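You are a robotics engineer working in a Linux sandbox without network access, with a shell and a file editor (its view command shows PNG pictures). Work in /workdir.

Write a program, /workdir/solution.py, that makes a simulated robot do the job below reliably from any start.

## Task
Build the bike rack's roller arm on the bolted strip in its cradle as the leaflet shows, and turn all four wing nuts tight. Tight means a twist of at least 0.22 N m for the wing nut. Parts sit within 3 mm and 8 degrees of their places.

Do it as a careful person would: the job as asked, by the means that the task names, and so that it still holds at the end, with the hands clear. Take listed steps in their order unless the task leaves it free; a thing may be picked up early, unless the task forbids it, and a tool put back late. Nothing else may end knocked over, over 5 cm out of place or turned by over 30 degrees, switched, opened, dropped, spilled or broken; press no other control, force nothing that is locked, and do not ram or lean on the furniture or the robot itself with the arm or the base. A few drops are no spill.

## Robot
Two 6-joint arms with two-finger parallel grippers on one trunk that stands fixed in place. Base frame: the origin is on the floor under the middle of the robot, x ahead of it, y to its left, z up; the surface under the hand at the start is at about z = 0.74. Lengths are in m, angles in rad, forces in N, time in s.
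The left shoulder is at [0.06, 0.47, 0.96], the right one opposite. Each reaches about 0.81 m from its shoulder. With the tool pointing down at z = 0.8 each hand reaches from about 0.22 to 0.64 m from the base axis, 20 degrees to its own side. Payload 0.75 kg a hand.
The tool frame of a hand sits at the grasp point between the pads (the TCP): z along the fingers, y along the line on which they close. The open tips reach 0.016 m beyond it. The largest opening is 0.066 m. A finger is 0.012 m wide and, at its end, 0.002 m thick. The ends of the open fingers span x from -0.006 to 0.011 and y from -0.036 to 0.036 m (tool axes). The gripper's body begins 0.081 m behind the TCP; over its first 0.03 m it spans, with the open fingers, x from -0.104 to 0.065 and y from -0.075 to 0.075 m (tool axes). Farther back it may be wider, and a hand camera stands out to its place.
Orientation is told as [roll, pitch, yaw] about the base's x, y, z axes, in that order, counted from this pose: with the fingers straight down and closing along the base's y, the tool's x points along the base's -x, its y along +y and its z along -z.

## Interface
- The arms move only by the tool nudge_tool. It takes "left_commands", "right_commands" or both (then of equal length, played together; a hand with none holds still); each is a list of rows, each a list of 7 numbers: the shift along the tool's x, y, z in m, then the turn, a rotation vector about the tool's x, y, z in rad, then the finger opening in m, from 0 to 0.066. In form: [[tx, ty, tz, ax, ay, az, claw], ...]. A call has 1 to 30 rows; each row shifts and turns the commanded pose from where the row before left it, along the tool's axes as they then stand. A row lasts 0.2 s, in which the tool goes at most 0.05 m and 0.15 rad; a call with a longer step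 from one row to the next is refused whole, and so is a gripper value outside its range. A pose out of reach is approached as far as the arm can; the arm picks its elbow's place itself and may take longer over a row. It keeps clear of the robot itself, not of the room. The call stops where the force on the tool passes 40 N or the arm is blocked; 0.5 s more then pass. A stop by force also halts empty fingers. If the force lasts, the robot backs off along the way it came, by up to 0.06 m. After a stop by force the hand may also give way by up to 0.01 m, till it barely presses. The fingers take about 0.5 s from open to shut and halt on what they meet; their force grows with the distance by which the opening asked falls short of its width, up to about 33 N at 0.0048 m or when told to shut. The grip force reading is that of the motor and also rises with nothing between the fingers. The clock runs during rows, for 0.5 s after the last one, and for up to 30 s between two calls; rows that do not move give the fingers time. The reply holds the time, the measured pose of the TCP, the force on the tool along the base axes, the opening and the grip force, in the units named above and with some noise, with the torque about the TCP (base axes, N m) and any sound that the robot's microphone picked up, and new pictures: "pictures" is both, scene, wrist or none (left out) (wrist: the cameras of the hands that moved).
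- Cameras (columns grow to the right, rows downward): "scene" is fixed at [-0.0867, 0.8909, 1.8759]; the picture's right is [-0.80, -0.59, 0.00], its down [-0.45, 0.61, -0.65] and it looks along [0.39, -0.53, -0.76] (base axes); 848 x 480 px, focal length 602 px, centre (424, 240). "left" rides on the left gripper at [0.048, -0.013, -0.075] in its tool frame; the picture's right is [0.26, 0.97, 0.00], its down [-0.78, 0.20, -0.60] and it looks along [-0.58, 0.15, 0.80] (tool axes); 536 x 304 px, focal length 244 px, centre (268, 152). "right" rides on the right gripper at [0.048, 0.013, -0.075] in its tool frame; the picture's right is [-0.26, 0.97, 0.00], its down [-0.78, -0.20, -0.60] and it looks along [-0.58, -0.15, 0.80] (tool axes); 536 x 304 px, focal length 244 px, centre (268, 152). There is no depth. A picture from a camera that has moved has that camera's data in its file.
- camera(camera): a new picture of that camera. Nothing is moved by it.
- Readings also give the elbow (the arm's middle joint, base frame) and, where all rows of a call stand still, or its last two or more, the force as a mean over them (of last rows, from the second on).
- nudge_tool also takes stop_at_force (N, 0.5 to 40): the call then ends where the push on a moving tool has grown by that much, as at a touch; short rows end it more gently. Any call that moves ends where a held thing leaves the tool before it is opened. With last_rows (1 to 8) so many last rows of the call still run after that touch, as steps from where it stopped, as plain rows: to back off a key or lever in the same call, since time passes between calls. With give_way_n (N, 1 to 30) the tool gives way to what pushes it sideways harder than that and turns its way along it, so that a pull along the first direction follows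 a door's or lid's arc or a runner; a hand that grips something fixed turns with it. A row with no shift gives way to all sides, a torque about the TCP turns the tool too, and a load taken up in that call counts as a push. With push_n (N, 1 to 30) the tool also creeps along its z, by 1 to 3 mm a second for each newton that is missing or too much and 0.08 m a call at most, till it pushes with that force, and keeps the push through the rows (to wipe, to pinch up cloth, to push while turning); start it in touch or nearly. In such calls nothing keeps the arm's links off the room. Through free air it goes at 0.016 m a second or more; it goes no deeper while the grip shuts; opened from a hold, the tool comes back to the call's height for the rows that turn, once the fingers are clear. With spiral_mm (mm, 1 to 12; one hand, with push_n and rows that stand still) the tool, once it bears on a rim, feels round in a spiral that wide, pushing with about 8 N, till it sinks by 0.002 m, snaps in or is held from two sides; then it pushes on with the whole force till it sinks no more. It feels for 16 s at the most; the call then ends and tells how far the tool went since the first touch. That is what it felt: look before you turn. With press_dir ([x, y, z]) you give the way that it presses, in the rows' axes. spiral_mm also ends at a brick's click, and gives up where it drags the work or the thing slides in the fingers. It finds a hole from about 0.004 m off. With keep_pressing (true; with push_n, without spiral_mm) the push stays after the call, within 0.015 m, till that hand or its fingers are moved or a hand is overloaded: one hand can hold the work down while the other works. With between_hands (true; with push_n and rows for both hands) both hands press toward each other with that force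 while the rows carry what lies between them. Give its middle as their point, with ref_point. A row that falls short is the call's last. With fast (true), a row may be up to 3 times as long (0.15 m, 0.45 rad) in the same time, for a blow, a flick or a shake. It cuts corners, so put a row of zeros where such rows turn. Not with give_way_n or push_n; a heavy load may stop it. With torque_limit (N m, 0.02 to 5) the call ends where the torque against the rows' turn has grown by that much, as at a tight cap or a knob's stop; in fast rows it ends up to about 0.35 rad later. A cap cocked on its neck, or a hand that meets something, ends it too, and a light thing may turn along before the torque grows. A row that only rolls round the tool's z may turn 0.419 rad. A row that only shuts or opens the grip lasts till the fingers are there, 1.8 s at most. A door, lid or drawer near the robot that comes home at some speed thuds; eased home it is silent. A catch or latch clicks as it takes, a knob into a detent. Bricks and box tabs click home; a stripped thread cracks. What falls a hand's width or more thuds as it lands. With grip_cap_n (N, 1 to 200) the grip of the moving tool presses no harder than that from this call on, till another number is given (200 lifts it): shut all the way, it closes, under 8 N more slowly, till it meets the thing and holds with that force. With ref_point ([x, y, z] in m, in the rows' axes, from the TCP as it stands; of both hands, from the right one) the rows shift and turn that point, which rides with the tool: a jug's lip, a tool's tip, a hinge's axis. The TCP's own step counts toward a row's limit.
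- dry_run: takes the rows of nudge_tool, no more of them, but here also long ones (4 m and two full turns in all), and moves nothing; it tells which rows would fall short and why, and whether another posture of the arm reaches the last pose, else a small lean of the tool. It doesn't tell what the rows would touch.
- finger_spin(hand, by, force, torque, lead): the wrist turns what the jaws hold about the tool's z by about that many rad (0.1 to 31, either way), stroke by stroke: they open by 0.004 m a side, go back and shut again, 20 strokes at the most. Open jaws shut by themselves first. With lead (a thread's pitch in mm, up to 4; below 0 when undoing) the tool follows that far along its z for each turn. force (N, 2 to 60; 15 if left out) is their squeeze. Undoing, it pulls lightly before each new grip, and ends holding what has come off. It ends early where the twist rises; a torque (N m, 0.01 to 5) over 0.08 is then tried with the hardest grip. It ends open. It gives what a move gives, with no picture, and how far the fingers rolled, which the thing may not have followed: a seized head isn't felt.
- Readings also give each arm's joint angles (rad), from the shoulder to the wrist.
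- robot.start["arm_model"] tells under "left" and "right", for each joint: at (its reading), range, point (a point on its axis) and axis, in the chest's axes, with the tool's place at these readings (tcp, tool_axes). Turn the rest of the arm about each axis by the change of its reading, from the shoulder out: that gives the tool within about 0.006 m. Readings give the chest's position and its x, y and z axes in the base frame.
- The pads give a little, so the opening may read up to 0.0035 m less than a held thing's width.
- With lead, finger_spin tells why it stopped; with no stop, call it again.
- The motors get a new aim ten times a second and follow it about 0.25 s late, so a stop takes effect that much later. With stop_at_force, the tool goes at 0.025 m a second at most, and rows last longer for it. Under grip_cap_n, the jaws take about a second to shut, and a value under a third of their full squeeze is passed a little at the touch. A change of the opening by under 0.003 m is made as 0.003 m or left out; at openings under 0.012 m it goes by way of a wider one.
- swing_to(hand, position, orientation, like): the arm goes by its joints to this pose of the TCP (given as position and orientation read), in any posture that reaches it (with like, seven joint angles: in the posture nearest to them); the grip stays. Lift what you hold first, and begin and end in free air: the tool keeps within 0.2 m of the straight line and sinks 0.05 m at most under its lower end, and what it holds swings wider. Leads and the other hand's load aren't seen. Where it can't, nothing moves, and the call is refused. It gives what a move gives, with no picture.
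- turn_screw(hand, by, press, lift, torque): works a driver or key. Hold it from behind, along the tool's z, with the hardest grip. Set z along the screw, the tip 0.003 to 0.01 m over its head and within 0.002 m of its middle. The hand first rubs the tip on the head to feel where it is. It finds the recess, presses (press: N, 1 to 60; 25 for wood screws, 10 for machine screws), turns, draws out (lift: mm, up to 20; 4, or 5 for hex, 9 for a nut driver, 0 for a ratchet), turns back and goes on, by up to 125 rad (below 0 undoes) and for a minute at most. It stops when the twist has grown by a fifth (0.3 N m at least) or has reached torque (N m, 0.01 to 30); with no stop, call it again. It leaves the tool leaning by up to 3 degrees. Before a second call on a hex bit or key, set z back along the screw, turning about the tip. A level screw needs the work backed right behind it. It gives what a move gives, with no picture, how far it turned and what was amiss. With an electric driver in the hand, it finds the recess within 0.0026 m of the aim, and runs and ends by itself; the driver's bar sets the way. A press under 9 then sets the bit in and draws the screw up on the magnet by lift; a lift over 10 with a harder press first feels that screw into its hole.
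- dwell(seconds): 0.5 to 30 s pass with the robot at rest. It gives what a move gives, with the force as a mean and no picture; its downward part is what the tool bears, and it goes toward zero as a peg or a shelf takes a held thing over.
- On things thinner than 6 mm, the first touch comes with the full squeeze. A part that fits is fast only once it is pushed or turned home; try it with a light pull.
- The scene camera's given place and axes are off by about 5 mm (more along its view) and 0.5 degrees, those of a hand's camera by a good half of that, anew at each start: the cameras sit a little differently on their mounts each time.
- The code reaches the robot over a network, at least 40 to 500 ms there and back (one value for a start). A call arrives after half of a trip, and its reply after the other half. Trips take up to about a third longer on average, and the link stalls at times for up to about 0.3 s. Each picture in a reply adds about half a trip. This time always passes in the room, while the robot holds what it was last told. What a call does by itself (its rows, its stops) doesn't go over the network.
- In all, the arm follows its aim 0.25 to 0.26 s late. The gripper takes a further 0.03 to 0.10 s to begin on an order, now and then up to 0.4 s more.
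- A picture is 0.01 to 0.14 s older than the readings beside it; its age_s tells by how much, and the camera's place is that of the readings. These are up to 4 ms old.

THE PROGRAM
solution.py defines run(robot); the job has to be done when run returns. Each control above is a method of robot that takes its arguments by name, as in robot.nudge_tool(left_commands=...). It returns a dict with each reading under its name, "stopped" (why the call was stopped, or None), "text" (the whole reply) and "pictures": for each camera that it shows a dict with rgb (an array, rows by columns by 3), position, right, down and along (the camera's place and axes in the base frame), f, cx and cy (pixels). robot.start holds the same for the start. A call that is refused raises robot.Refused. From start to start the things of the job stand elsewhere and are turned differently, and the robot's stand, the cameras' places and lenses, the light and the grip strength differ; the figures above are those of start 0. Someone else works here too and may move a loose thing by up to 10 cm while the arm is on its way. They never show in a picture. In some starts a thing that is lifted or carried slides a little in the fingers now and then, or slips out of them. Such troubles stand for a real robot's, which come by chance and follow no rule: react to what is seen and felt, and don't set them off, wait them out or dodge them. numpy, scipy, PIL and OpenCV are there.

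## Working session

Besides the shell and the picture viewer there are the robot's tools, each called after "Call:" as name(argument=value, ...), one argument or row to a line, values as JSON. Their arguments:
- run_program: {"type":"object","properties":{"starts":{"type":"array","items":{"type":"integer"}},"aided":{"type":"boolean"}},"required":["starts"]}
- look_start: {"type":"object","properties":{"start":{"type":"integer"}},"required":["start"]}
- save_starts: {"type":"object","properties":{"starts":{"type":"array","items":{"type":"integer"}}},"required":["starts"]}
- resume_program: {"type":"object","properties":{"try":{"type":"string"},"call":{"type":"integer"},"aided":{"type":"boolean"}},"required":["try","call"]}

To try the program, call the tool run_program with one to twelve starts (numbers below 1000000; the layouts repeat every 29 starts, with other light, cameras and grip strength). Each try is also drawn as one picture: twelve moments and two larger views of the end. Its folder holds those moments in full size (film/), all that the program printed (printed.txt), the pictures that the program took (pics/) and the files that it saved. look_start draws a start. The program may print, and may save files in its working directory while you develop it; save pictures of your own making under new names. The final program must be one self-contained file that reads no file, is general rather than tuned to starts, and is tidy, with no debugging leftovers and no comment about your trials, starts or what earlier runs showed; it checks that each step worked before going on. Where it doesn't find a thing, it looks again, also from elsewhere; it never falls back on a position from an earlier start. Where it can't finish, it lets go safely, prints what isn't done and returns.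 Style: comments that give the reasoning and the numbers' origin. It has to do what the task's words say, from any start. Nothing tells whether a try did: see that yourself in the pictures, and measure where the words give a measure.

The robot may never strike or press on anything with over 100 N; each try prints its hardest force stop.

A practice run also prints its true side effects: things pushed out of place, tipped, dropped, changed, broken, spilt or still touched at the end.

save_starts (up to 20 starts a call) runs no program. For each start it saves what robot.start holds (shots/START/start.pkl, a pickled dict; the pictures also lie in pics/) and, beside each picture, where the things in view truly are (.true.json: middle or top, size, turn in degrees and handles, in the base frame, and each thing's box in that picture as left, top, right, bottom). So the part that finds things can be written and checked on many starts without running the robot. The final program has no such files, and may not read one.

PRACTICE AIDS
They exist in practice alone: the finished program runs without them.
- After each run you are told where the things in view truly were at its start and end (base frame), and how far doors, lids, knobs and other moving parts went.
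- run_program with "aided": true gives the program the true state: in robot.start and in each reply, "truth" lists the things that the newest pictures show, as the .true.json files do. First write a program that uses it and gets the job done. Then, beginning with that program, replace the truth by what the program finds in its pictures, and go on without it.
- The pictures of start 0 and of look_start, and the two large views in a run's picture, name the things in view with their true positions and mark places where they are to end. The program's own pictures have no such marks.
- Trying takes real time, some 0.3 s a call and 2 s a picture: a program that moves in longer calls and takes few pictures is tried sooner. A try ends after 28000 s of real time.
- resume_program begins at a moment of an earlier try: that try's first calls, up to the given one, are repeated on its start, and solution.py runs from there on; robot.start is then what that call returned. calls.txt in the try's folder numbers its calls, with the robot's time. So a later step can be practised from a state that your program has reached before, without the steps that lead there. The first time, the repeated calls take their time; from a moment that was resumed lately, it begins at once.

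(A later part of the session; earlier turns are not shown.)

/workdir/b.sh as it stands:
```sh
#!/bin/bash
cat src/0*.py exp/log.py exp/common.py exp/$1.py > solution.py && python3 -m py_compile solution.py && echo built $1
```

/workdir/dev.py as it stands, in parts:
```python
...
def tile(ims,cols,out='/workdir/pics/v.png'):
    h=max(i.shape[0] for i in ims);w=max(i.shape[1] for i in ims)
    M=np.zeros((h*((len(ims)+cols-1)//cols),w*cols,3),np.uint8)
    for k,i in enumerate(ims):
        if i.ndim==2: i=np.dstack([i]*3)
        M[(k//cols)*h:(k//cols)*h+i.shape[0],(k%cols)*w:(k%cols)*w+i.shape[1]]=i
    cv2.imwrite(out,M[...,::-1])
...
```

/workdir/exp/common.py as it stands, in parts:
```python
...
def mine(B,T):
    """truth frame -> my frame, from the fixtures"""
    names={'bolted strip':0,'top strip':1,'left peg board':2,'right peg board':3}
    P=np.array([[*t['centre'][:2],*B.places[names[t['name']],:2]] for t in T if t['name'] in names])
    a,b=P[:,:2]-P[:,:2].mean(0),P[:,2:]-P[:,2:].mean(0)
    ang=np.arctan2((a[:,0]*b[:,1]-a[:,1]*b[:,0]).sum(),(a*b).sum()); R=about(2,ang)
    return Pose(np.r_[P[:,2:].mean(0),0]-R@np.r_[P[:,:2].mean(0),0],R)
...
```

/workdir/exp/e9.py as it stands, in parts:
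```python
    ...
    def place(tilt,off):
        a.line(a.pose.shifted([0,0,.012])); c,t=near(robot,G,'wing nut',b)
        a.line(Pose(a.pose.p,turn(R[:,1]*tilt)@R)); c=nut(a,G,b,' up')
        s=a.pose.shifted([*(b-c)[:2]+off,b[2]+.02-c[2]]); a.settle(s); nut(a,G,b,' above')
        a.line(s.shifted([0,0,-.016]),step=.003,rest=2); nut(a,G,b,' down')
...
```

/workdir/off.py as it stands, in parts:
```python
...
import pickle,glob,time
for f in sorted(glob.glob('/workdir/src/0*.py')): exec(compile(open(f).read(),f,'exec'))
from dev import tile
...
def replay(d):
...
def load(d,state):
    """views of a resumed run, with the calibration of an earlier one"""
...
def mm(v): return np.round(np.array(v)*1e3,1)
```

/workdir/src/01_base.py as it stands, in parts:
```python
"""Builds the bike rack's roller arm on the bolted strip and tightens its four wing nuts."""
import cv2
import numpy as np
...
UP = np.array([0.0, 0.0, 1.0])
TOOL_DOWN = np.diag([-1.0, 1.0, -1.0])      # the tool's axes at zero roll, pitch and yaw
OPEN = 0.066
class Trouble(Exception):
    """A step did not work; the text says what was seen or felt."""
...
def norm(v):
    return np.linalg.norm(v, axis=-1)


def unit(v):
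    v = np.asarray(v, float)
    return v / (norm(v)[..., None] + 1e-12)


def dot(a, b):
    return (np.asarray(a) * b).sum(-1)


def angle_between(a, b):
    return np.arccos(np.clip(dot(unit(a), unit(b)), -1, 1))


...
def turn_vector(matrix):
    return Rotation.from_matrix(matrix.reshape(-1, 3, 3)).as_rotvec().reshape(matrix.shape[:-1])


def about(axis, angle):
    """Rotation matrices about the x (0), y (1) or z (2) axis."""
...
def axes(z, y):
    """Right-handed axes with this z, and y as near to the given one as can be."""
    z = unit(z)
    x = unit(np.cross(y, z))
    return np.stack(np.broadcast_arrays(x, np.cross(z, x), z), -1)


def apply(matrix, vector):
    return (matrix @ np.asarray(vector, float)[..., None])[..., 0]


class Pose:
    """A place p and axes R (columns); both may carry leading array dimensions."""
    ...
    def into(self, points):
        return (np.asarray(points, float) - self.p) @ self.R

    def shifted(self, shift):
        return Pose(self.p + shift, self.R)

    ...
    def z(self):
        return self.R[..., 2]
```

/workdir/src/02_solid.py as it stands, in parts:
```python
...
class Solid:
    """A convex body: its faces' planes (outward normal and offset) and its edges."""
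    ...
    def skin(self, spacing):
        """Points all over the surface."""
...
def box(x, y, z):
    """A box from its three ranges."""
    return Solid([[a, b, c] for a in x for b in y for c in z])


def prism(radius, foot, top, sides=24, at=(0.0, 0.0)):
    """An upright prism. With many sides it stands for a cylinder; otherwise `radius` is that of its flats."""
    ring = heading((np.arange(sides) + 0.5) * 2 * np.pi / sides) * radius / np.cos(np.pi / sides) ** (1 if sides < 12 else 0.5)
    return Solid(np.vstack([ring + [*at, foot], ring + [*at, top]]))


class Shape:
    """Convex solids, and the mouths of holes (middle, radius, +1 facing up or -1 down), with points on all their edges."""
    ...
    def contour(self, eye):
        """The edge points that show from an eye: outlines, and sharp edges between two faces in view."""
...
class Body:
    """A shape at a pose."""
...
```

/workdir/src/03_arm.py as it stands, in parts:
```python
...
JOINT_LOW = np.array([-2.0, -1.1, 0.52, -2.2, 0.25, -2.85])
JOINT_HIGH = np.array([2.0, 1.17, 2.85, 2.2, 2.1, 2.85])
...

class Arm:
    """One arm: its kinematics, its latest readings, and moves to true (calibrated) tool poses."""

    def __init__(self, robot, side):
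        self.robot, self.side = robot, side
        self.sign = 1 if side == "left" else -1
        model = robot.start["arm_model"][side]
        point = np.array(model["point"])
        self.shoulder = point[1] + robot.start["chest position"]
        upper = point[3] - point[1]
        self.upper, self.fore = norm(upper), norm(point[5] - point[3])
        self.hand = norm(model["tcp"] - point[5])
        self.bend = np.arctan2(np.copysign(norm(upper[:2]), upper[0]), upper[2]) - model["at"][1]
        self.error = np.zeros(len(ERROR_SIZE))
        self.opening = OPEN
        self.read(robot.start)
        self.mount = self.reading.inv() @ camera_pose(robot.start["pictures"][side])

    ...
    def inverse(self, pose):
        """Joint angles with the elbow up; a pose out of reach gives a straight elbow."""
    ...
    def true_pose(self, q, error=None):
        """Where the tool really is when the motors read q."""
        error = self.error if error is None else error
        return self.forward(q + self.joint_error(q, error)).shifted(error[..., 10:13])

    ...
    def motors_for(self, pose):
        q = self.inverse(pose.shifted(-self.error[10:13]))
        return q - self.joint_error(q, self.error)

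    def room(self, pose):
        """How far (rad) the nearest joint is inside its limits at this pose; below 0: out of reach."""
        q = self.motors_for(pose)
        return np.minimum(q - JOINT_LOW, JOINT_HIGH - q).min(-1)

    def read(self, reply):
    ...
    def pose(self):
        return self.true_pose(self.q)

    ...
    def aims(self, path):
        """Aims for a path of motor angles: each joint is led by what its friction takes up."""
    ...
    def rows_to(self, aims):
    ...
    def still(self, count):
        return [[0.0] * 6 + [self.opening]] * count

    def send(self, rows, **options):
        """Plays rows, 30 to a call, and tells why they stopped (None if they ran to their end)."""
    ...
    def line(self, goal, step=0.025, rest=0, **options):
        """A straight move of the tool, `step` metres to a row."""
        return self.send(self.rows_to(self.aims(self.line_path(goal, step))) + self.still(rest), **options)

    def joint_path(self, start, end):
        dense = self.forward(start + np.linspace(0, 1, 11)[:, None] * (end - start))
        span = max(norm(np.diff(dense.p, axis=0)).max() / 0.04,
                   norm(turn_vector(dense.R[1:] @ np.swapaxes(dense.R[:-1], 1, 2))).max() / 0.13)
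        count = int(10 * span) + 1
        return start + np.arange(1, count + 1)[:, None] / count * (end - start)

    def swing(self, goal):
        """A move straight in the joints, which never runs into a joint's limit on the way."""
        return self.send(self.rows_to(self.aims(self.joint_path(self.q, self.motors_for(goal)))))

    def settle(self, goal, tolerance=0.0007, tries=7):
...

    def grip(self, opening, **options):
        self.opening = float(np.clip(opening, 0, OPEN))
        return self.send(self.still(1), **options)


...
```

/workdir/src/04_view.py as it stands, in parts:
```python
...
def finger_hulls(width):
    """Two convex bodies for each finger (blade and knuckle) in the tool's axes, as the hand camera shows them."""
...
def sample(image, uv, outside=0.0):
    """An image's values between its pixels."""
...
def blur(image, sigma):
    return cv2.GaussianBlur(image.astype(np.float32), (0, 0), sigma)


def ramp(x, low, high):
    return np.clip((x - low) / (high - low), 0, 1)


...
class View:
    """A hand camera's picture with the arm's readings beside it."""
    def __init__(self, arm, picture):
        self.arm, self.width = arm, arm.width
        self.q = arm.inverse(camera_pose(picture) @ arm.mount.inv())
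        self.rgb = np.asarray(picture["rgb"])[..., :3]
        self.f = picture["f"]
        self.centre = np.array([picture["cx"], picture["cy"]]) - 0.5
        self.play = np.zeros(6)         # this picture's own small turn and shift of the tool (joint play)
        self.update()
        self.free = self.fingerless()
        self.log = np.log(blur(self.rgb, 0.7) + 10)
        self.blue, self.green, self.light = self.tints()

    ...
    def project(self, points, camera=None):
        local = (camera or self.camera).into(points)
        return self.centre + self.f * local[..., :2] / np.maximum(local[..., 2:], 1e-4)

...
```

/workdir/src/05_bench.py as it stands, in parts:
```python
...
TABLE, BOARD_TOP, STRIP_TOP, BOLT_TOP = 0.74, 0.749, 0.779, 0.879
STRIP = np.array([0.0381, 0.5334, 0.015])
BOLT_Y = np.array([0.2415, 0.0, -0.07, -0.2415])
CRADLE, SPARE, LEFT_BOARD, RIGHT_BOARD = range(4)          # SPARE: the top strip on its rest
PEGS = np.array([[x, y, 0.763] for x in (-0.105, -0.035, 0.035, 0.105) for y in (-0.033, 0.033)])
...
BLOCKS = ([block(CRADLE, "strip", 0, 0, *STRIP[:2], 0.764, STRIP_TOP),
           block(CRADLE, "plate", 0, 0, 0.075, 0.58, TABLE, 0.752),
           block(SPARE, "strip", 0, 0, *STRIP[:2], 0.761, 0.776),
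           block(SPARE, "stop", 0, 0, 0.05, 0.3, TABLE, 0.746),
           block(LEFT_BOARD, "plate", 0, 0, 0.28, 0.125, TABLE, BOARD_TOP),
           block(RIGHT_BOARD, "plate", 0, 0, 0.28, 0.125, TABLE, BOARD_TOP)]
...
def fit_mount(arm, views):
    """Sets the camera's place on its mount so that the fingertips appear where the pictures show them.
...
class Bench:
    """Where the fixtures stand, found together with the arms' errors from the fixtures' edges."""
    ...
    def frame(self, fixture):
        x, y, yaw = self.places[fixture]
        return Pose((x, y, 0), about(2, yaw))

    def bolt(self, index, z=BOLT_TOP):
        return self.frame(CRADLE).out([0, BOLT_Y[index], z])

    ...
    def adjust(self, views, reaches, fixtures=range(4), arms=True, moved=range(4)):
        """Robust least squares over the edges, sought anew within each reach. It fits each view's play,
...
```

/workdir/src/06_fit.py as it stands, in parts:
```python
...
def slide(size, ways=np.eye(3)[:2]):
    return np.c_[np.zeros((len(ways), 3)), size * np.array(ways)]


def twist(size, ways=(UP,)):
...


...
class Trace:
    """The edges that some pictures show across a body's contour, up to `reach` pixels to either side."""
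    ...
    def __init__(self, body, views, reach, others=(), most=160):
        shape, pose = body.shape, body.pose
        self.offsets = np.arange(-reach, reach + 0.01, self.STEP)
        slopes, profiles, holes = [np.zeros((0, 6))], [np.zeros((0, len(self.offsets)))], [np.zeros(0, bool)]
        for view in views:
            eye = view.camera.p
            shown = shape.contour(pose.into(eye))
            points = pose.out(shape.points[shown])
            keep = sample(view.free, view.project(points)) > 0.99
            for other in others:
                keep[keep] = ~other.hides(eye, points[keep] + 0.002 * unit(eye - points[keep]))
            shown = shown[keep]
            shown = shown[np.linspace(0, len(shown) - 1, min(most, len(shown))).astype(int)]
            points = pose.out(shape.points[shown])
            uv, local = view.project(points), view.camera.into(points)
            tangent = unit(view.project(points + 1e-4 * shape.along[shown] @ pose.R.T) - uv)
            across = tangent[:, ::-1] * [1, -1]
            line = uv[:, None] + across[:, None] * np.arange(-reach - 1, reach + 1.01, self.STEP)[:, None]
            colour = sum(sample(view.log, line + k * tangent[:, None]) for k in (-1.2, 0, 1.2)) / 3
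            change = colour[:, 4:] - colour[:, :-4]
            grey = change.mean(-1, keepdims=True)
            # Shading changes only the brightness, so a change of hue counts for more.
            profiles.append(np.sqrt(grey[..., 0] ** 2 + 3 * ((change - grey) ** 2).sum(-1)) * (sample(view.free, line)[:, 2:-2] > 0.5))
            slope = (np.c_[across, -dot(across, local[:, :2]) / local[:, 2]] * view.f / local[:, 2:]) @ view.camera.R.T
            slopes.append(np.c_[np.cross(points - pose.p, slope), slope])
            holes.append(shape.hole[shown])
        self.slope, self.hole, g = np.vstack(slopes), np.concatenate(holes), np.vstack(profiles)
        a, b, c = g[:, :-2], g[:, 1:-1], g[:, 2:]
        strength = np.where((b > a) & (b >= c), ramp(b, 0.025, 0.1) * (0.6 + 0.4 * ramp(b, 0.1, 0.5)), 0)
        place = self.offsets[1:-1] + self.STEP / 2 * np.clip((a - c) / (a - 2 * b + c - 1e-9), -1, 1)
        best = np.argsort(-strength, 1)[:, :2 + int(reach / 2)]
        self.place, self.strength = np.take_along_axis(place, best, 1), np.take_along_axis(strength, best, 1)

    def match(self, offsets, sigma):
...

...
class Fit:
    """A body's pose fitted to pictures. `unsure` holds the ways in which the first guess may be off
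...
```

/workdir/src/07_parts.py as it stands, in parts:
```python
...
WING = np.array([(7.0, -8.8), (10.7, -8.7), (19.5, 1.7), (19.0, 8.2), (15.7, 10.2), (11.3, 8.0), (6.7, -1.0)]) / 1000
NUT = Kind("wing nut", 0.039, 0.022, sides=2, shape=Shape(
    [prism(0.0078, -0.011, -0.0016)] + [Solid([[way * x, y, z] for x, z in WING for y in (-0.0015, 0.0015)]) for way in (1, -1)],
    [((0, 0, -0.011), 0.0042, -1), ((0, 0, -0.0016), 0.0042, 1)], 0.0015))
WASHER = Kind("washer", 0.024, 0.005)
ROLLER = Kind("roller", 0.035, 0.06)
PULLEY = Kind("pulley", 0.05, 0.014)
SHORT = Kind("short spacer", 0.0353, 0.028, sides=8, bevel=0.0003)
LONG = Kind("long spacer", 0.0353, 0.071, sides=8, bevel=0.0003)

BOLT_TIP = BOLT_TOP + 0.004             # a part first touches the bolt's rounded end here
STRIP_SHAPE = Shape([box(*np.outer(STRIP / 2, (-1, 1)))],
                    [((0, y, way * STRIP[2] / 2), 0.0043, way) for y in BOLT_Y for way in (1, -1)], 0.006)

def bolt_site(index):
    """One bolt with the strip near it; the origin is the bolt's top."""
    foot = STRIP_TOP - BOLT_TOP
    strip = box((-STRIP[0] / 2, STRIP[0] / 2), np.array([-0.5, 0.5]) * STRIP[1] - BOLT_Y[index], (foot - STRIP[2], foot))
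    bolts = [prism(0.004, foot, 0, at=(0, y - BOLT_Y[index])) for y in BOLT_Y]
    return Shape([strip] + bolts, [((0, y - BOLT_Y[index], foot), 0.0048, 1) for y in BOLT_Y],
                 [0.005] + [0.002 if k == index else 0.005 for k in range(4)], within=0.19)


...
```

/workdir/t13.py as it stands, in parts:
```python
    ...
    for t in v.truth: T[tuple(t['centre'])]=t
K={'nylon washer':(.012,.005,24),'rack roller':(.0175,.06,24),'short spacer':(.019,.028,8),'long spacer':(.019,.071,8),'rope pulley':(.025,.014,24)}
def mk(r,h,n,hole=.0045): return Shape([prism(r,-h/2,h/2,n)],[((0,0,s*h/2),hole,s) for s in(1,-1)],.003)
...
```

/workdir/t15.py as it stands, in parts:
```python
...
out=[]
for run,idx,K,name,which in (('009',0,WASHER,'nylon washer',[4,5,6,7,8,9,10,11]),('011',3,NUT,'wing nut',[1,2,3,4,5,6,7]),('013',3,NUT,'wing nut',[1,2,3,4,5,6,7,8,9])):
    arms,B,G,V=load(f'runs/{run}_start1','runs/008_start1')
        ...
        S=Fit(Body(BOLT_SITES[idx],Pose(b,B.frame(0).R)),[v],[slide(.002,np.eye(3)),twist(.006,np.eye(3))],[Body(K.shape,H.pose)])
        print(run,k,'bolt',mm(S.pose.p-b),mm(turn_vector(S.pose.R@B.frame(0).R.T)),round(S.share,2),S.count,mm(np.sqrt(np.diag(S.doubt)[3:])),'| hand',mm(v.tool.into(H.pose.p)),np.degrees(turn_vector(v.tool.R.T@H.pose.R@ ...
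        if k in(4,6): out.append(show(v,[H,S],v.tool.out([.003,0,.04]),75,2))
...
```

View /workdir/pics/v.png

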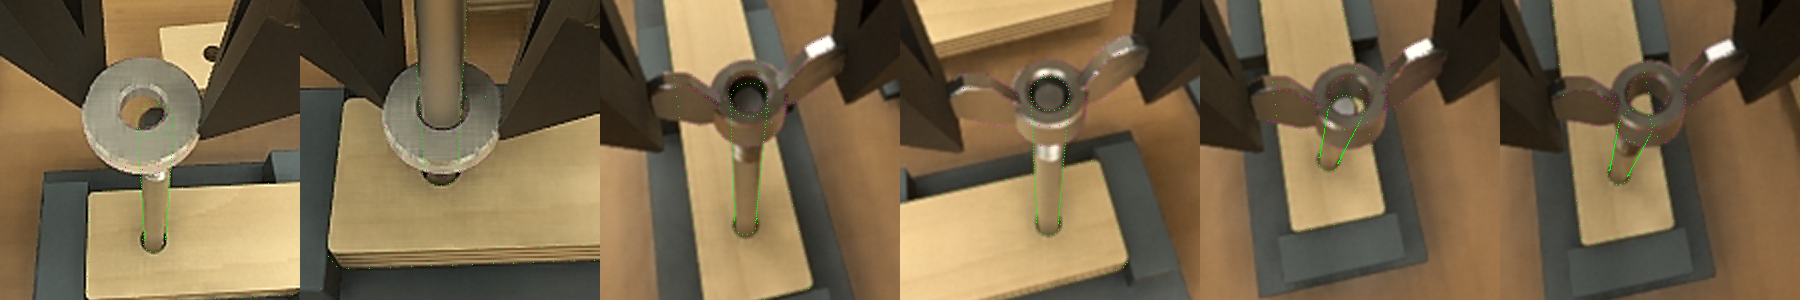

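```bash
cd /workdir && python3 - <<'E'
s=open('/workdir/src/06_fit.py').read()
s=s.replace('''            colour = sum(sample(view.log, line + k * tangent[:, None]) for k in (-1.2, 0, 1.2)) / 3
            change = colour[:, 4:] - colour[:, :-4]
            grey = change.mean(-1, keepdims=True)
            # Shading changes only the brightness, so a change of hue counts for more.
            profiles.append(np.sqrt(grey[..., 0] ** 2 + 3 * ((change - grey) ** 2).sum(-1)) * (sample(view.free, line)[:, 2:-2] > 0.5))
''','''            colour = sum(sample(view.smooth, line + k * tangent[:, None]) for k in (-1.2, 0, 1.2)) / 3
            change, mean = colour[:, 4:] - colour[:, :-4], (colour[:, 4:] + colour[:, :-4]) / 2 + 10
            # Shading changes only the brightness, so a change of hue counts for more.
            hue = change - dot(change, unit(mean))[..., None] * unit(mean)
            size = np.sqrt(dot(change, change) + 8 * dot(hue, hue)) * (sample(view.free, line)[:, 2:-2] > 0.5)
            profiles.append(np.dstack([size, size / norm(mean)]))
''')
s=s.replace("[np.zeros((0, len(self.offsets)))], [np.zeros(0, bool)]","[np.zeros((0, len(self.offsets), 2))], [np.zeros(0, bool)]")
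s=s.replace('''        a, b, c = g[:, :-2], g[:, 1:-1], g[:, 2:]
        strength = np.where((b > a) & (b >= c), ramp(b, 0.025, 0.1) * (0.6 + 0.4 * ramp(b, 0.1, 0.5)), 0)
''','''        a, b, c, contrast = g[:, :-2, 0], g[:, 1:-1, 0], g[:, 2:, 0], g[:, 1:-1, 1]
        strength = np.where((b > a) & (b >= c), ramp(contrast, 0.025, 0.1) * (0.6 + 0.4 * ramp(contrast, 0.1, 0.5)), 0)
''')
open('/workdir/src/06_fit.py','w').write(s)
s=open('/workdir/src/04_view.py').read()
s=s.replace("self.log = np.log(blur(self.rgb, 0.7) + 10)","self.smooth = blur(self.rgb, 0.7)")
open('/workdir/src/04_view.py','w').write(s)
s=open('t15.py').read()
s=s.replace("'err',mm(H.pose.p-c),t['tilt'],round(time.time()-t0,2))","'rel',mm(H.pose.p-S.pose.p),'truez',mm(c-b)[2])").replace(",mm(turn_vector(S.pose.R@B.frame(0).R.T)),round(S.share,2),S.count,mm(np.sqrt(np.diag(S.doubt)[3:]))",",round(S.share,2)").replace("[1,2,3,4,5,6,7,8,9]","[1,8,9]").replace("[4,5,6,7,8,9,10,11]","[4,5,6,8,9]")
open('t15.py','w').write(s)
E
python3 t15.py
cat > t16.py <<'E'
from off import *
# apparent sizes of strip and bolt in calibrated survey views
for run in('008_start1',):
    arms,B,G,V=load('runs/'+run,'runs/'+run); B.mounts={a:fit_mount(a,[v for v in V if v.arm is a][:6]) for a in arms}; B.adjust(V,(3,2))
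arms,B2,G,V2=load('runs/011_start1','runs/008_start1')
for name,vs,idx in(('survey',V,1),('near',V2[1:8],3)):
  R={}
  for v in vs:
    b=B.bolt(idx); P=Pose(b,B.frame(0).R); S=BOLT_SITES[idx]
    if name=='near': P=Fit(Body(S,P),[v],[slide(.002),twist(.006,np.eye(3))]).pose
    for key,sel in(('bolt',(np.abs(S.points[:,0])<.0045)&(np.abs(S.along[:,2])>.9)),('top edge',(np.abs(S.along[:,1])>.99)&(S.points[:,2]>-.101)&~S.hole&(np.abs(S.points[:,0])>.01)),('low edge',(np.abs(S.along[:,1])>.99)&(S.points[:,2]<-.11)),('tip',(S.points[:,2]>-.0001)),('hole',S.hole),('end',(np.abs(S.along[:,0])>.99)&(S.points[:,2]>-.101)&(S.points[:,2]<-.09)&~S.hole&(np.abs(np.abs(S.points[:,1]+BOLT_Y[idx])-.2667)<.001))):
        import copy; s=copy.copy(S)
        for f in('points','along','normal_a','normal_b','hole','sharp'): setattr(s,f,getattr(S,f)[sel])
        if not sel.any(): continue
        sh=s.contour(P.into(v.camera.p)); pts=P.out(s.points[sh]); keep=sample(v.free,v.project(pts))>.99; sh=sh[keep]
        if len(sh)<3: continue
        T=Trace(Body(s,P),[v],4,most=9999); n=s.normal_a[sh]+s.normal_b[sh]
        if key=='hole': n=unit((s.points[sh]-[0,0,-.1]-np.outer(BOLT_Y[np.abs(s.points[sh][:,1:2]+BOLT_Y[idx]-BOLT_Y).argmin(1)]-BOLT_Y[idx],[0,1,0])))
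        elif key=='tip': n=np.tile(UP,(len(sh),1))
        else: n=unit(n*[1,1,0])
        k=dot(T.slope[:,3:],n@P.R.T); m=T.match(np.zeros(len(k)),1.5); j=m.argmax(1); ok=(m.max(1)>.3)&(np.abs(k)>.3*norm(T.slope[:,3:]))
        R.setdefault(key,[]).extend((T.place[np.arange(len(k)),j]/k)[ok])
  print(name,{k:(len(x),mm(np.percentile(x,[25,50,75])).tolist()) for k,x in R.items() if len(x)})
E
python3 t16.py
```

```text
009 4 bolt [-1.2 -0.8  0.6] 0.78 | hand [ 7.1  0.1 12.8] [-0. -6.] 0.72 rel [-2.4  2.5  8. ] truez 11.0
009 5 bolt [-1.8 -0.8  1.1] 0.73 | hand [ 7.2  0.1 11.9] [0. 1.] 0.68 rel [-1.5  0.2 -2.2] truez 0.0
009 6 bolt [ 0.  -1.3  1.3] 0.75 | hand [ 6.9  0.1 13.3] [ -0. -10.] 0.52 rel [  0.8  -0.1 -74.6] truez -70.0
009 8 bolt [ 0.  -0.4  1.1] 0.73 | hand [ 7.   0.2 12.7] [ 0. -6.] 0.7 rel [-3.7  5.6  3.3] truez 7.0
009 9 bolt [ 0.1 -0.3  1.2] 0.71 | hand [6.8 0.3 8.8] [ 0. -9.] 0.68 rel [-1.9  4.7  1.7] truez 6.0
011 1 bolt [-2.   2.1  0.6] 0.71 | hand [ 1.4  0.  11.6] [-0.  1.] 0.61 rel [ 0.2 -0.9 20.5] truez 22.0
011 2 bolt [-1.9  2.2  1.1] 0.68 | hand [ 1.3 -0.  11.9] [0. 1.] 0.61 rel [-0.9 -1.7 19.5] truez 21.0
011 3 bolt [-1.9  1.8  3.1] 0.72 | hand [ 1.1  0.  12.2] [-0.  2.] 0.64 rel [-0.7 -0.7  9.2] truez 14.0
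011 4 bolt [-1.9  2.   2.6] 0.73 | hand [ 1.  -0.  12.4] [-0.  2.] 0.64 rel [-0.4 -0.5  6.2] truez 10.0
011 5 bolt [-1.8  1.4  0.6] 0.64 | hand [ 1.3 -0.  12.2] [0. 1.] 0.61 rel [-0.1  0.1  6.6] truez 8.0
011 6 bolt [-2.2  0.6  2.2] 0.61 | hand [ 1.5  0.  11.5] [1. 1.] 0.58 rel [-1.   0.9  5.3] truez 8.0
011 7 bolt [-1.6  0.2  2.1] 0.65 | hand [ 1.1 -0.1 12.2] [0. 2.] 0.64 rel [-0.3  0.7  4.6] truez 8.0
013 1 bolt [-2.3  1.6  2.4] 0.73 | hand [ 1.1 -0.1 13.5] [0. 1.] 0.67 rel [-0.3 -0.5  4.7] truez 8.0
013 8 bolt [-2.4  2.1  0.7] 0.71 | hand [ 1.5 -0.  12.6] [ 0. -1.] 0.63 rel [-0.3  0.  19.1] truez 21.0
013 9 bolt [-2.6  1.6  0.9] 0.67 | hand [ 2.  -0.  12.1] [-0. 10.] 0.61 rel [ 0.4  3.5 12.1] truez 14.0
survey {'top edge': (1104, [0.1, 0.3, 0.6]), 'low edge': (616, [-0.6, -0.2, 0.0]), 'bolt': (1183, [-0.7, -0.2, 0.3]), 'tip': (292, [-1.3, 0.2, 1.5]), 'hole': (222, [-1.6, -0.6, 0.1])}
near {'bolt': (709, [-0.4, -0.2, 0.1]), 'top edge': (317, [0.3, 0.5, 0.6]), 'tip': (157, [-0.9, -0.1, 0.5]), 'hole': (70, [0.2, 0.5, 0.9]), 'low edge': (50, [0.4, 0.5, 0.5]), 'end': (14, [0.5, 0.7, 0.7])}
```

```bash
cd /workdir && sed -i 's#src/0\*.py#src/*.py#' b.sh off.py && python3 - <<'E'
s=open('/workdir/src/07_parts.py').read()
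s=s.replace("""    strip = box((-STRIP[0] / 2, STRIP[0] / 2), np.array([-0.5, 0.5]) * STRIP[1] - BOLT_Y[index], (foot - STRIP[2], foot))
    bolts = [prism(0.004, foot, 0,""","""    strip = box(STRIP_SEEN[0], STRIP_SEEN[1] - BOLT_Y[index], (foot - STRIP[2], foot))
    bolts = [prism(0.00385, foot, 0,""")
s=s.replace("""STRIP_SHAPE = Shape([box(*np.outer(STRIP / 2, (-1, 1)))],
""","""STRIP_SEEN = np.outer(STRIP / 2 + [0.0004, 0.0004, 0], (-1, 1))      # the bright wood seems a little larger than it is
STRIP_SHAPE = Shape([box(*STRIP_SEEN)],
""")
s+='''

def fixture_shape(fixture, kinds):
    return [box(*np.c_[centre - half, centre + half]) for owner, kind, centre, half in BLOCKS if owner == fixture and kind in kinds]


BOLTED_SHAPE = Shape(fixture_shape(CRADLE, ["strip"]) + [prism(0.004, STRIP_TOP, BOLT_TIP, 12, (0, y)) for y in BOLT_Y], spacing=0.006)
CRADLE_SHAPE = Shape(fixture_shape(CRADLE, ["plate", "stop"]), spacing=0.006)
REST_SHAPE = Shape(fixture_shape(SPARE, ["stop"]), spacing=0.006)
BOARD_SHAPE = Shape(fixture_shape(LEFT_BOARD, ["plate"]) + [prism(0.003, BOARD_TOP, z, 12, (x, y)) for x, y, z in PEGS],
                    spacing=[0.006] + [0.002] * len(PEGS))
# The leaflet is an A3 sheet on a tent-shaped stand; its origin is under the middle of its lower edge.
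LEAFLET_SHAPE = Shape([Solid([[x, y, z] for x, z in ((0, TABLE), (0.135, 1.0), (0.2, TABLE)) for y in (-0.21, 0.21)])], spacing=0.008)
# The plate that carries the arms, and the arms' turrets.
STAND_SHAPE = Shape([box((-0.3, 0.195), (-0.62, 0.62), (0.7, 0.84))] + [prism(0.09, 0.84, 1.0, 12, (0.06, y)) for y in (-0.47, 0.47)], spacing=1)
HAND_BULK = Shape([box((-0.11, 0.07), (-0.08, 0.08), (-0.24, 0.02))], spacing=1)

# What goes on which bolt, step by step as the leaflet shows.
STACKING = [[(WASHER, 0), (WASHER, 3), (SHORT, 2)],
            [(ROLLER, 0), (ROLLER, 3), (PULLEY, 2)],
            [(WASHER, 0), (WASHER, 3), (SHORT, 2)],
            [(LONG, 1)]]


class Part(Body):
    def __init__(self, kind, pose):
        super().__init__(kind.shape, pose)
        self.kind = kind
'''
open('/workdir/src/07_parts.py','w').write(s)
s=open('/workdir/src/03_arm.py').read()
s=s.replace('''        self.opening = OPEN
        self.read''','''        self.opening = OPEN
        self.held = None                # the part in the fingers, with its pose in the tool's axes
        self.read''')
s=s.replace('''    def room(self, pose):
        """How far (rad) the nearest joint is inside its limits at this pose; below 0: out of reach."""
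        q = self.motors_for(pose)
        return np.minimum(q - JOINT_LOW, JOINT_HIGH - q).min(-1)
''','''    def room(self, pose):
        """How far (rad) the nearest joint is inside its limits at this pose; below 0: out of reach."""
        return joint_room(self.inverse(pose) - self.error[:6])
''')
s=s.replace('''class Arm:
''','''def joint_room(q):
    return np.minimum(q - JOINT_LOW, JOINT_HIGH - q).min(-1)


class Arm:
''')
s=s.replace('''    def swing(self, goal):
        """A move straight in the joints, which never runs into a joint's limit on the way."""
        return self.send(self.rows_to(self.aims(self.joint_path(self.q, self.motors_for(goal)))))
''','''    def follow(self, path):
        return self.send(self.rows_to(self.aims(path)))

    def swing(self, goal):
        """A move straight in the joints, which never runs into a joint's limit on the way."""
        return self.follow(self.joint_path(self.q, self.motors_for(goal)))
''')
s=s.replace('''    def grip(self, opening, **options):''','''    def creep(self, goal, way, tolerance=0.0007):
        """Comes up to a pose along `way` in short steps, each of which also corrects the error across it.
        Joints that keep their direction follow within 0.6 mm, whereas one that reverses lags by millimetres."""
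        for _ in range(16):
            off = goal.p - self.pose.p
            ahead = off @ way
            across = norm(off - ahead * way)
            if ahead < 0.0008 and across < tolerance:
                break
            if ahead < -0.0015:
                left = 0.005
            else:
                left = max(0.5 * ahead - 0.001, min(1.5 * across, ahead - 0.001) if across > tolerance else 0, 0)
            self.line(goal.shifted(-left * way), step=0.008)
        return across

    def press(self, way, distance, most=0.006, step=0.002):
        """Moves on blindly until it has gone the distance or lags `most` behind; the soft arm presses with
        about 0.6 N for each millimetre of lag. Tells how far it went."""
        start, asked = self.pose.p, 0.0
        while True:
            gone = (self.pose.p - start) @ way
            if gone > distance - 0.0005 or asked - gone > most:
                return gone
            more = min(step, distance - gone + 0.0005)
            asked += more
            if self.line(self.pose.shifted(more * way), step=0.006):
                return (self.pose.p - start) @ way

    def grip(self, opening, **options):''')
open('/workdir/src/03_arm.py','w').write(s)
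s=open('/workdir/src/04_view.py').read()
s+='''

def look(arm):
    """A picture with the arm at rest."""
    arm.send(arm.still(1), pictures="wrist")
    return View(arm, arm.reply["pictures"][arm.side])
'''
open('/workdir/src/04_view.py','w').write(s)
E
cat > src/08_world.py <<'E'


# ---------------------------------------------------------------- the world and moves through it

def hand_skin():
    """Points all over one finger (shut, on the +y side) and over the rest of the left hand, in the tool's axes."""
    blade, knuckle = (Solid(hull) for hull in finger_hulls(0)[:2])
    fine, coarse = blade.skin(0.0035), blade.skin(0.008)
    finger = np.vstack([fine[fine[:, 2] > -0.008], coarse[coarse[:, 2] <= -0.008], knuckle.skin(0.011)])
    rail = box((-0.026, 0.026), (-0.075, 0.075), (-0.1, -0.079))
    bracket = box((-0.106, -0.028), (-0.024, 0.024), (-0.135, -0.095))
    camera = box((0.026, 0.065), (-0.025, -0.001), (-0.095, -0.068))
    body = np.vstack([solid.skin(0.011) for solid in (rail, bracket, camera)] + [prism(0.042, -0.23, -0.11, 12).skin(0.025)])
    return finger, body


FINGER_SKIN, PALM_SKIN = hand_skin()
SAFE_HEIGHT = 0.915         # above this, nothing but the leaflet is in the way


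def hand_points(arm, opening, held=None):
    """The hand's points, and the margin for each: none at the fingertips, 7 mm where the model is rough."""
    finger = FINGER_SKIN + [0, opening / 2, 0]
    points = np.vstack([finger, finger * [1, -1, 1], PALM_SKIN * [1, arm.sign, 1]])
    margin = np.interp(points[:, 2], [-0.08, -0.04, 0.005], [0.007, 0.004, 0.0])
    if held is None:
        return points, margin
    return np.vstack([points, held.pose.out(held.kind.skin)]), np.r_[margin, np.zeros(len(held.kind.skin))]


def backed(pose, distance):
    """A tool pose drawn back along its fingers."""
    return pose.shifted(-np.asarray(distance)[..., None] * pose.z)


class World:
    """What is known to stand where."""

    def __init__(self, arms, bench):
        self.arms, self.bench = arms, bench
        self.bolted = Body(BOLTED_SHAPE, bench.frame(CRADLE))
        self.cradle = Body(CRADLE_SHAPE, bench.frame(CRADLE))
        self.rest = Body(REST_SHAPE, bench.frame(SPARE))
        self.top_strip = Body(STRIP_SHAPE, bench.frame(SPARE).shifted([0, 0, 0.7685]))
        self.boards = [Body(BOARD_SHAPE, bench.frame(board)) for board in (LEFT_BOARD, RIGHT_BOARD)]
        self.others = [Body(STAND_SHAPE, Pose())]
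        self.loose = []
        self.stacks = [[] for _ in BOLT_Y]
        self.strip_on = False

    def bodies(self, but=()):
        found = [self.bolted, self.cradle, self.rest, self.top_strip] + self.boards + self.others + self.loose + sum(self.stacks, [])
        return [body for body in found if body not in but]

    def bolt(self, index):
        """The pose of a bolt's top."""
        return self.bolted.pose @ Pose((0, BOLT_Y[index], BOLT_TOP))

    def seat(self, index, kind):
        """The height at which the next part's underside comes to rest. A nut first rests 3 mm down, on the thread's start."""
        return BOLT_TOP - 0.003 if kind is NUT else STRIP_TOP + sum(part.kind.length for part in self.stacks[index])

    def floor(self, point):
        """The height of the table or board under a point."""
        on_board = any((np.abs(board.pose.into(point)[:2]) < (0.14, 0.0625)).all() for board in self.boards)
        return BOARD_TOP if on_board else TABLE

    def clearance(self, arm, poses, opening, held=None, but=(), cap=0.03):
        """For each tool pose, the least distance between the hand (with what it holds) and anything else."""
        points, margin = hand_points(arm, opening, held)
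        flat = poses.out(points).reshape(-1, 3)
        gap = np.minimum(flat[:, 2] - TABLE, cap)
        for body in self.bodies(but) + [Body(HAND_BULK, other.pose) for other in self.arms if other is not arm]:
            gap = np.minimum(gap, body.gap(flat, cap))
        return (gap.reshape(-1, len(points)) - margin).min(1)

    def is_clear(self, arm, path):
        """Whether a path of motor angles keeps 15 mm from everything, or at least draws away from tight ends."""
        fine = np.vstack([np.linspace(a, b, 3, endpoint=False) for a, b in zip(path[:-1], path[1:])] + [path[-1:]])
        poses = arm.true_pose(fine)
        gaps = self.clearance(arm, poses, arm.width, arm.held)
        gone = np.r_[0, np.cumsum(norm(np.diff(poses.p, axis=0)))]
        wanted = np.minimum(np.minimum(gaps[0] + 0.2 * gone, gaps[-1] + 0.2 * (gone[-1] - gone)), 0.015)
        return (gaps > wanted - 0.002).all()

    def raised(self, arm, pose):
        """The motor angles along the straight way up from a pose, until the hand is over the bolts."""
        rise = max(SAFE_HEIGHT - pose.out(hand_points(arm, arm.width, arm.held)[0])[:, 2].min(), 0)
        heights = np.linspace(0, rise, int(rise / 0.025) + 2)
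        return np.clip(arm.motors_for(pose.shifted(heights[:, None] * UP)), JOINT_LOW - 0.12, JOINT_HIGH + 0.05)

    def go(self, arm, goal):
        """Takes the tool to a pose: directly if that way is clear, else up, across and down."""
        direct = arm.joint_path(arm.q, arm.motors_for(goal))
        legs = [direct]
        if not self.is_clear(arm, np.vstack([arm.q, direct])):
            up, down = self.raised(arm, arm.pose), self.raised(arm, goal)[::-1]
            for pull in np.arange(0, 0.91, 0.15):
                # Leaning the shoulder back lifts the hand; the bend fades out toward both ends.
                across = arm.joint_path(up[-1], down[0])
                across = np.linspace(up[-1], down[0], len(across) + 1 + int(20 * pull))
                across[:, 1] = np.maximum(across[:, 1] - pull * np.sin(np.linspace(0, np.pi, len(across))) ** 0.7, JOINT_LOW[1])
                if self.is_clear(arm, across):
                    break
            else:
                raise Trouble("no clear way for the arm")
            legs = [leg[1:] for leg in (up, across, down) if np.abs(leg[-1] - leg[0]).max() > 1e-4]
        for leg in legs:
            stopped = arm.follow(leg)
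            if stopped:
                raise Trouble(f"the {arm.side} arm was stopped on its way: {stopped}")

    def park(self, arm):
        """Out of the other arm's way, near its own shoulder."""
        goal = Pose((0.27, 0.47 * arm.sign, 1.05), TOOL_DOWN)
        if norm(arm.pose.p - goal.p) > 0.02:
            self.go(arm, goal)
E
cat > src/09_plan.py <<'E'


# ---------------------------------------------------------------- choosing grasps

PAD_X = 0.003           # the middle of the fingertips, along the tool's x
NO_WAY = 99.0           # the cost of what can't be done


class Grasps:
    """All ways to hold a kind of part, as tool poses in the part's axes. The fingers always close across the
    hole's axis, so that the hole stays free; a nut is held by its wing tips. A `style` is a lean of the fingers
    against that axis with a place of the pads on the part. The part's symmetry multiplies each style."""

    def __init__(self, kind):
        end = kind.length / 2
        if kind is NUT:
            holds = [(0.0045, 0.014, 0.25), (0.0045, 0.0115, 0.1), (0.0045, 0.008, 0.0)]
        elif end < 0.01:
            holds = [(0.0, 0.0135, 0.3), (0.0, 0.0105, 0.0)]
        else:
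            holds = [(max(end - 0.014, 0.0), 0.002, 0.0), (max(end - 0.014, 0.0), 0.008, 0.15), (end - 0.008, 0.008, 0.35)]
        leans = np.radians(np.arange(-105, 106, 7.5))
        lean, height, depth, self.style_cost = np.array([(a, *hold) for a in leans for hold in holds]).T
        tool = about(1, -lean) @ TOOL_DOWN
        self.styles = Pose(height[:, None] * UP - apply(tool, np.c_[0 * depth + PAD_X, 0 * depth, depth]), tool)
        turns = about(2, np.arange(kind.sides) * 2 * np.pi / kind.sides)
        if kind is not NUT:
            turns = np.vstack([turns, about(0, np.pi) @ turns])
        self.style, symmetry = (index.ravel() for index in np.indices((len(lean), len(turns))))
        self.symmetry = turns[symmetry]
        self.poses = Pose(np.zeros(3), self.symmetry) @ self.styles[self.style]


GRASPS = {kind: Grasps(kind) for kind in (WASHER, ROLLER, PULLEY, SHORT, LONG, NUT)}


def opening_for(kind):
    return min(kind.width + 0.014, OPEN)


def lean_of(poses):
    return angle_between(poses.z, -UP)


def reach_cost(arm, poses, rise):
    """What it costs an arm to work at these poses and to rise from them: nothing while its joints are well inside their limits."""
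    low, high = (arm.inverse(poses.shifted(height * UP)) - arm.error[:6] for height in (0, rise))
    room = np.minimum(joint_room(low), joint_room(high) + 0.08)
    smooth = np.abs(high - low)[..., 3] < 0.9
    return np.where((room > 0.02) & smooth, 4 * np.maximum(0.22 - room, 0), NO_WAY)


def table_options(arm, kind, pose):
    """The grasps that an arm can reach on a part lying at this pose, with a first cost for each."""
    grasps = GRASPS[kind]
    index = np.flatnonzero(grasps.poses.z @ pose.R[2] < -0.55)
    tools = pose @ grasps.poses[index]
    cost = reach_cost(arm, tools, 0.13) + 0.8 * lean_of(tools) ** 2 + 2 * tools.R[:, 2, 1] ** 2 + grasps.style_cost[grasps.style[index]]
    cost[arm.room(backed(tools, 0.045)) < 0] = NO_WAY
    return index[cost < NO_WAY], cost[cost < NO_WAY]


class Planner:
    """Weighs the ways to get a part from where it lies onto a bolt."""

    def __init__(self, world):
        self.world = world

    def crowding(self, arm, part, tools):
        """The cost of what stands near the hand at these poses on a part, and on its way to them."""
        world, count, wide = self.world, len(tools.p), opening_for(part.kind)
        cost = np.where(world.clearance(arm, tools, wide, but=[part]) > -0.0008, 0.0, NO_WAY)
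        # The fingertips may touch the table. With the hand 4 mm higher, what is left near it stands beside it.
        lifted = tools.shifted(0.004 * UP)
        gap = np.full(count, 0.01)
        for poses, opening, but in ((lifted, wide, []), (lifted, part.kind.width, [part]), (backed(lifted, 0.015), wide, []),
                                    (backed(lifted, 0.04), wide, []), (lifted.shifted(0.02 * UP), wide, [part])):
            live = np.flatnonzero((cost < NO_WAY) & (gap > 0.0012))
            if len(live):
                gap[live] = np.minimum(gap[live], world.clearance(arm, poses[live], opening, but=but))
        return np.where(gap > 0.0012, cost + 250 * np.maximum(0.004 - gap, 0), NO_WAY)

    def setting(self, arm, kind, index, grasp, tries=8):
        """The best way to set a part held by this grasp on a bolt: its cost, the tool's axes, and the height
        to which the part's underside can be lowered."""
        world = self.world
        seat, bolt = world.seat(index, kind), world.bolt(index).p
        upright = Pose((*bolt[:2], BOLT_TIP + kind.length / 2), about(2, np.arange(48) * np.pi / 24))
        tools = upright @ grasp
        # The camera has to look down at the strip to tell where the bolt is.
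        sight = (tools.R @ arm.mount.z)[:, 2]
        cost = reach_cost(arm, tools.shifted(-0.008 * UP), 0.045) + 0.35 * lean_of(tools) ** 2 + 4 * np.maximum(sight + 0.35, 0)
        drops = np.linspace(0, BOLT_TIP - seat, int((BOLT_TIP - seat) / 0.007) + 2)
        best = (NO_WAY, None, None)
        for k in np.argsort(cost)[:2 * tries:2]:
            if cost[k] >= best[0]:
                break
            down = tools[k].shifted(-drops[:, None] * UP)
            gap = np.minimum(world.clearance(arm, down, opening_for(kind)), world.clearance(arm, down, kind.width))
            free = np.logical_and.accumulate((gap > 0.003) & (arm.room(down) > 0)).sum()
            if free and drops[free - 1] >= min(0.018, drops[-1]):
                fall = drops[-1] - drops[free - 1]
                total = cost[k] + 15 * max(fall - 0.02, 0)
                if total < best[0]:
                    best = (total, tools.R[k], seat + fall)
        return best

    def setting_costs(self, kind, index):
        """A function that tells (and remembers) the cost of setting for an arm and a style of grasp."""
        return functools.cache(lambda arm, style: self.setting(arm, kind, index, GRASPS[kind].styles[style], 4)[0])

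    def best_grasp(self, arm, part, then, limit=NO_WAY):
        """The cheapest grasp on a part, counting the cost `then(arm, style)` of what follows."""
        grasps = GRASPS[part.kind]
        index, cost = table_options(arm, part.kind, part.pose)
        cost = cost + [then(arm, style) if own < limit else NO_WAY for style, own in zip(grasps.style[index], cost)]
        order, best = np.argsort(cost), (limit, None)
        for first in range(0, min(len(order), 600), 40):
            batch = order[first:first + 40]
            batch = batch[cost[batch] < best[0]]
            if len(batch) == 0:
                break
            total = cost[batch] + self.crowding(arm, part, part.pose @ grasps.poses[index[batch]])
            if total.min() < best[0]:
                best = (total.min(), index[batch[total.argmin()]])
        return best

    def spots(self, kind):
        """Free places on the table in front of the cradle, where a part can be put down and taken anew."""
        world = self.world
        points = world.cradle.pose.out([[x, y, TABLE + 0.005] for x in (-0.1, -0.14) for y in np.arange(-0.28, 0.29, 0.04)])
        gaps = np.min([body.gap(points, 0.1) for body in world.bodies()], 0)
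        return points[gaps > kind.shape.radius * 0.6 + 0.035] * [1, 1, 0] + TABLE * UP

    def plan(self, kind, index, shunned=()):
        """Chooses a loose part of this kind, an arm and a grasp for a bolt. If no arm can bring it there well
        in one go, it also chooses a pose on the table at which the part is to be put down first."""
        world, setting = self.world, self.setting_costs(kind, index)
        parts = [part for part in world.loose if part.kind is kind]
        best = Move(NO_WAY)
        for part in parts:
            extra = 1.0 * sum(norm(part.pose.p - place) < 0.02 for place in shunned)
            for arm in sorted(world.arms, key=lambda arm: norm(arm.shoulder - part.pose.p)):
                cost, grasp = self.best_grasp(arm, part, setting, best.cost - extra)
                if grasp is not None:
                    best = Move(cost + extra, part, arm, grasp)
        if best.cost > 3.2:
            best = min([best] + [self.detour(part, setting, best.cost) for part in parts], key=lambda move: move.cost)
        return best

    def detour(self, part, setting, limit):
        """The cheapest move of a part to a place on the table from which the job goes on well."""
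        kind, grasps, stops = part.kind, GRASPS[part.kind], []
        for spot in self.spots(kind):
            for pose in resting_poses(kind, spot):
                onward = NO_WAY
                for arm in self.world.arms:
                    index, cost = table_options(arm, kind, pose)
                    for style in np.unique(grasps.style[index]):
                        onward = min(onward, cost[grasps.style[index] == style].min() + setting(arm, style))
                stops.append((onward + 1.2, pose))
        best = Move(limit)
        for arm in self.world.arms:
            index, cost = table_options(arm, kind, part.pose)
            index, cost = index[np.argsort(cost)[:400]], np.sort(cost)[:400]
            if len(index) == 0:
                continue
            cost = cost + self.crowding(arm, part, part.pose @ grasps.poses[index])
            # Only the style matters for putting down, so the cheapest grasp of each will do.
            styles, first = np.unique(grasps.style[index[np.argsort(cost)]], return_index=True)
            index, cost = index[np.argsort(cost)][first], np.sort(cost)[first]
            for onward, pose in sorted(stops, key=lambda stop: stop[0]):
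                if onward + 0.5 * cost.min() >= best.cost:
                    break
                down, down_cost = table_options(arm, kind, pose)
                known = np.isin(grasps.style[down], styles)
                down, down_cost = down[known], down_cost[known]
                source = np.searchsorted(styles, grasps.style[down])
                # Putting down needs less care than setting on a bolt, so these two moves count half.
                total = onward + 0.5 * (cost[source] + down_cost)
                batch = np.argsort(total)[:20]
                batch = batch[total[batch] < best.cost]
                if len(batch):
                    total = total[batch] + 0.5 * self.crowding(arm, Part(kind, pose), pose.shifted(0.002 * UP) @ grasps.poses[down[batch]])
                    k = batch[total.argmin()]
                    if total.min() < best.cost:
                        best = Move(total.min(), part, arm, index[source[k]], pose @ Pose(R=grasps.symmetry[down[k]]))
        return best


class Move:
    """A part, the arm and the grasp (its number) that take it, and the pose at which it is put down (None: on the bolt)."""

    def __init__(self, cost, part=None, arm=None, grasp=None, stop=None):
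        self.cost, self.part, self.arm, self.grasp, self.stop = cost, part, arm, grasp, stop


def resting_poses(kind, foot, count=12):
    """The poses in which a part can rest on a level surface at this point."""
    yaws = about(2, np.arange(count) * 2 * np.pi / count)
    poses = [Pose(foot + kind.length / 2 * UP, yaw) for yaw in (yaws[:count // 2] if kind is NUT else yaws[:1])]
    if kind is NUT:         # on the rim of its hub and both wing tips
        poses += [Pose(foot + 0.0067 * UP, yaw @ about(0, np.radians(117))) for yaw in yaws]
    elif kind.length > kind.width:
        poses += [Pose(foot + kind.width / 2 * UP, yaw @ about(0, np.pi / 2)) for yaw in yaws[:count // 2]]
    return poses
E
sed -i 's/^import cv2$/import functools\n\nimport cv2/' src/01_base.py
cat > t17.py <<'E'
from off import *
import sys
def truth_parts(T):
    K={'nylon washer':WASHER,'rack roller':ROLLER,'short spacer':SHORT,'long spacer':LONG,'rope pulley':PULLEY,'wing nut':NUT}
    return [Part(K[t['name']],Pose(t['centre'],about(2,np.radians(t['yaw']+(22.5 if 'spacer' in t['name'] and t['tilt']==0 else 0)))@about(0,np.radians(t['tilt'])))) for t in T if t['name'] in K]
print(len(FINGER_SKIN),len(PALM_SKIN))
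for d in sys.argv[1:]:
    L,arms,V,T=replay(d); B=Bench(arms)
    for t in T:
        k={'bolted strip':0,'top strip':1,'left peg board':2,'right peg board':3}.get(t['name'])
        if k is not None: B.places[k]=[*t['centre'][:2],np.radians(t['yaw']+90)]
    W=World(arms,B); W.loose=truth_parts(T); P=Planner(W)
    for kind,i in sum(STACKING,[])+[(NUT,i) for i in(0,3,1,2)]:
        if kind is NUT: W.top_strip.pose=W.bolted.pose.shifted([0,0,.8575])
        for k in range(3):
            t0=time.time(); m=P.plan(kind,i)
            if m.part is None: print(kind.name,i,'NO PLAN'); break
            g=GRASPS[kind]; tool=m.part.pose@g.poses[m.grasp]; msg=f'{kind.name} {i} {m.arm.side} cost {m.cost:.2f} from {m.part.pose.p.round(2)} tilt {np.degrees(np.arccos(m.part.pose.z[2])):.0f} picklean {np.degrees(lean_of(tool)):.0f}'
            if m.stop: m.part.pose=m.stop; print(msg,'-> stop',m.stop.p.round(2),m.stop.z.round(1),round(time.time()-t0,1)); continue
            W.loose.remove(m.part); c,R,low=P.setting(m.arm,kind,i,g.styles[g.style[m.grasp]])
            print(msg,f'set {c:.2f} lean {np.degrees(np.arccos(-R[2,2])):.0f} camup {R[2,0]:.1f} fall {mm(low-W.seat(i,kind))}',round(time.time()-t0,1))
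            m.part.pose=Pose((*W.bolt(i).p[:2],W.seat(i,kind)+kind.length/2)); W.stacks[i].append(m.part); break
E
python3 t17.py runs/007_start{0,13}
```

```text
348 654Traceback (most recent call last):
  File "/workdir/t17.py", line 16, in <module>
    t0=time.time(); m=P.plan(kind,i)
                      ~~~~~~^^^^^^^^
  File "/workdir/src/09_plan.py", line 144, in plan
    cost, grasp = self.best_grasp(arm, part, setting, best.cost - extra)
                  ~~~~~~~~~~~~~~~^^^^^^^^^^^^^^^^^^^^^^^^^^^^^^^^^^^^^^^
  File "/workdir/src/09_plan.py", line 116, in best_grasp
    cost = cost + [then(arm, style) if own < limit else NO_WAY for style, own in zip(grasps.style[index], cost)]
                   ~~~~^^^^^^^^^^^^
  File "/workdir/src/09_plan.py", line 110, in <lambda>
    return functools.cache(lambda arm, style: self.setting(arm, kind, index, GRASPS[kind].styles[style], 4)[0])
                                              ~~~~~~~~~~~~^^^^^^^^^^^^^^^^^^^^^^^^^^^^^^^^^^^^^^^^^^^^^^^^^
  File "/workdir/src/09_plan.py", line 99, in setting
    gap = np.minimum(world.clearance(arm, down, opening_for(kind)), world.clearance(arm, down, kind.width))
                     ~~~~~~~~~~~~~~~^^^^^^^^^^^^^^^^^^^^^^^^^^^^^^
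  File "/workdir/src/08_world.py", line 71, in clearance
    flat = poses.out(points).reshape(-1, 3)
           ~~~~~~~~~^^^^^^^^
  File "/workdir/src/01_base.py", line 101, in out
    return points @ np.swapaxes(self.R, -1, -2) + (self.p[..., None, :] if self.R.ndim > 2 else self.p)
           ~~~~~~~~~~~~~~~~~~~~~~~~~~~~~~~~~~~~~^~~~~~~~~~~~~~~~~~~~~~~~~~~~~~~~~~~~~~~~~~~~~~~~~~~~~~~
ValueError: operands could not be broadcast together with shapes (1350,3) (16,3) 
```

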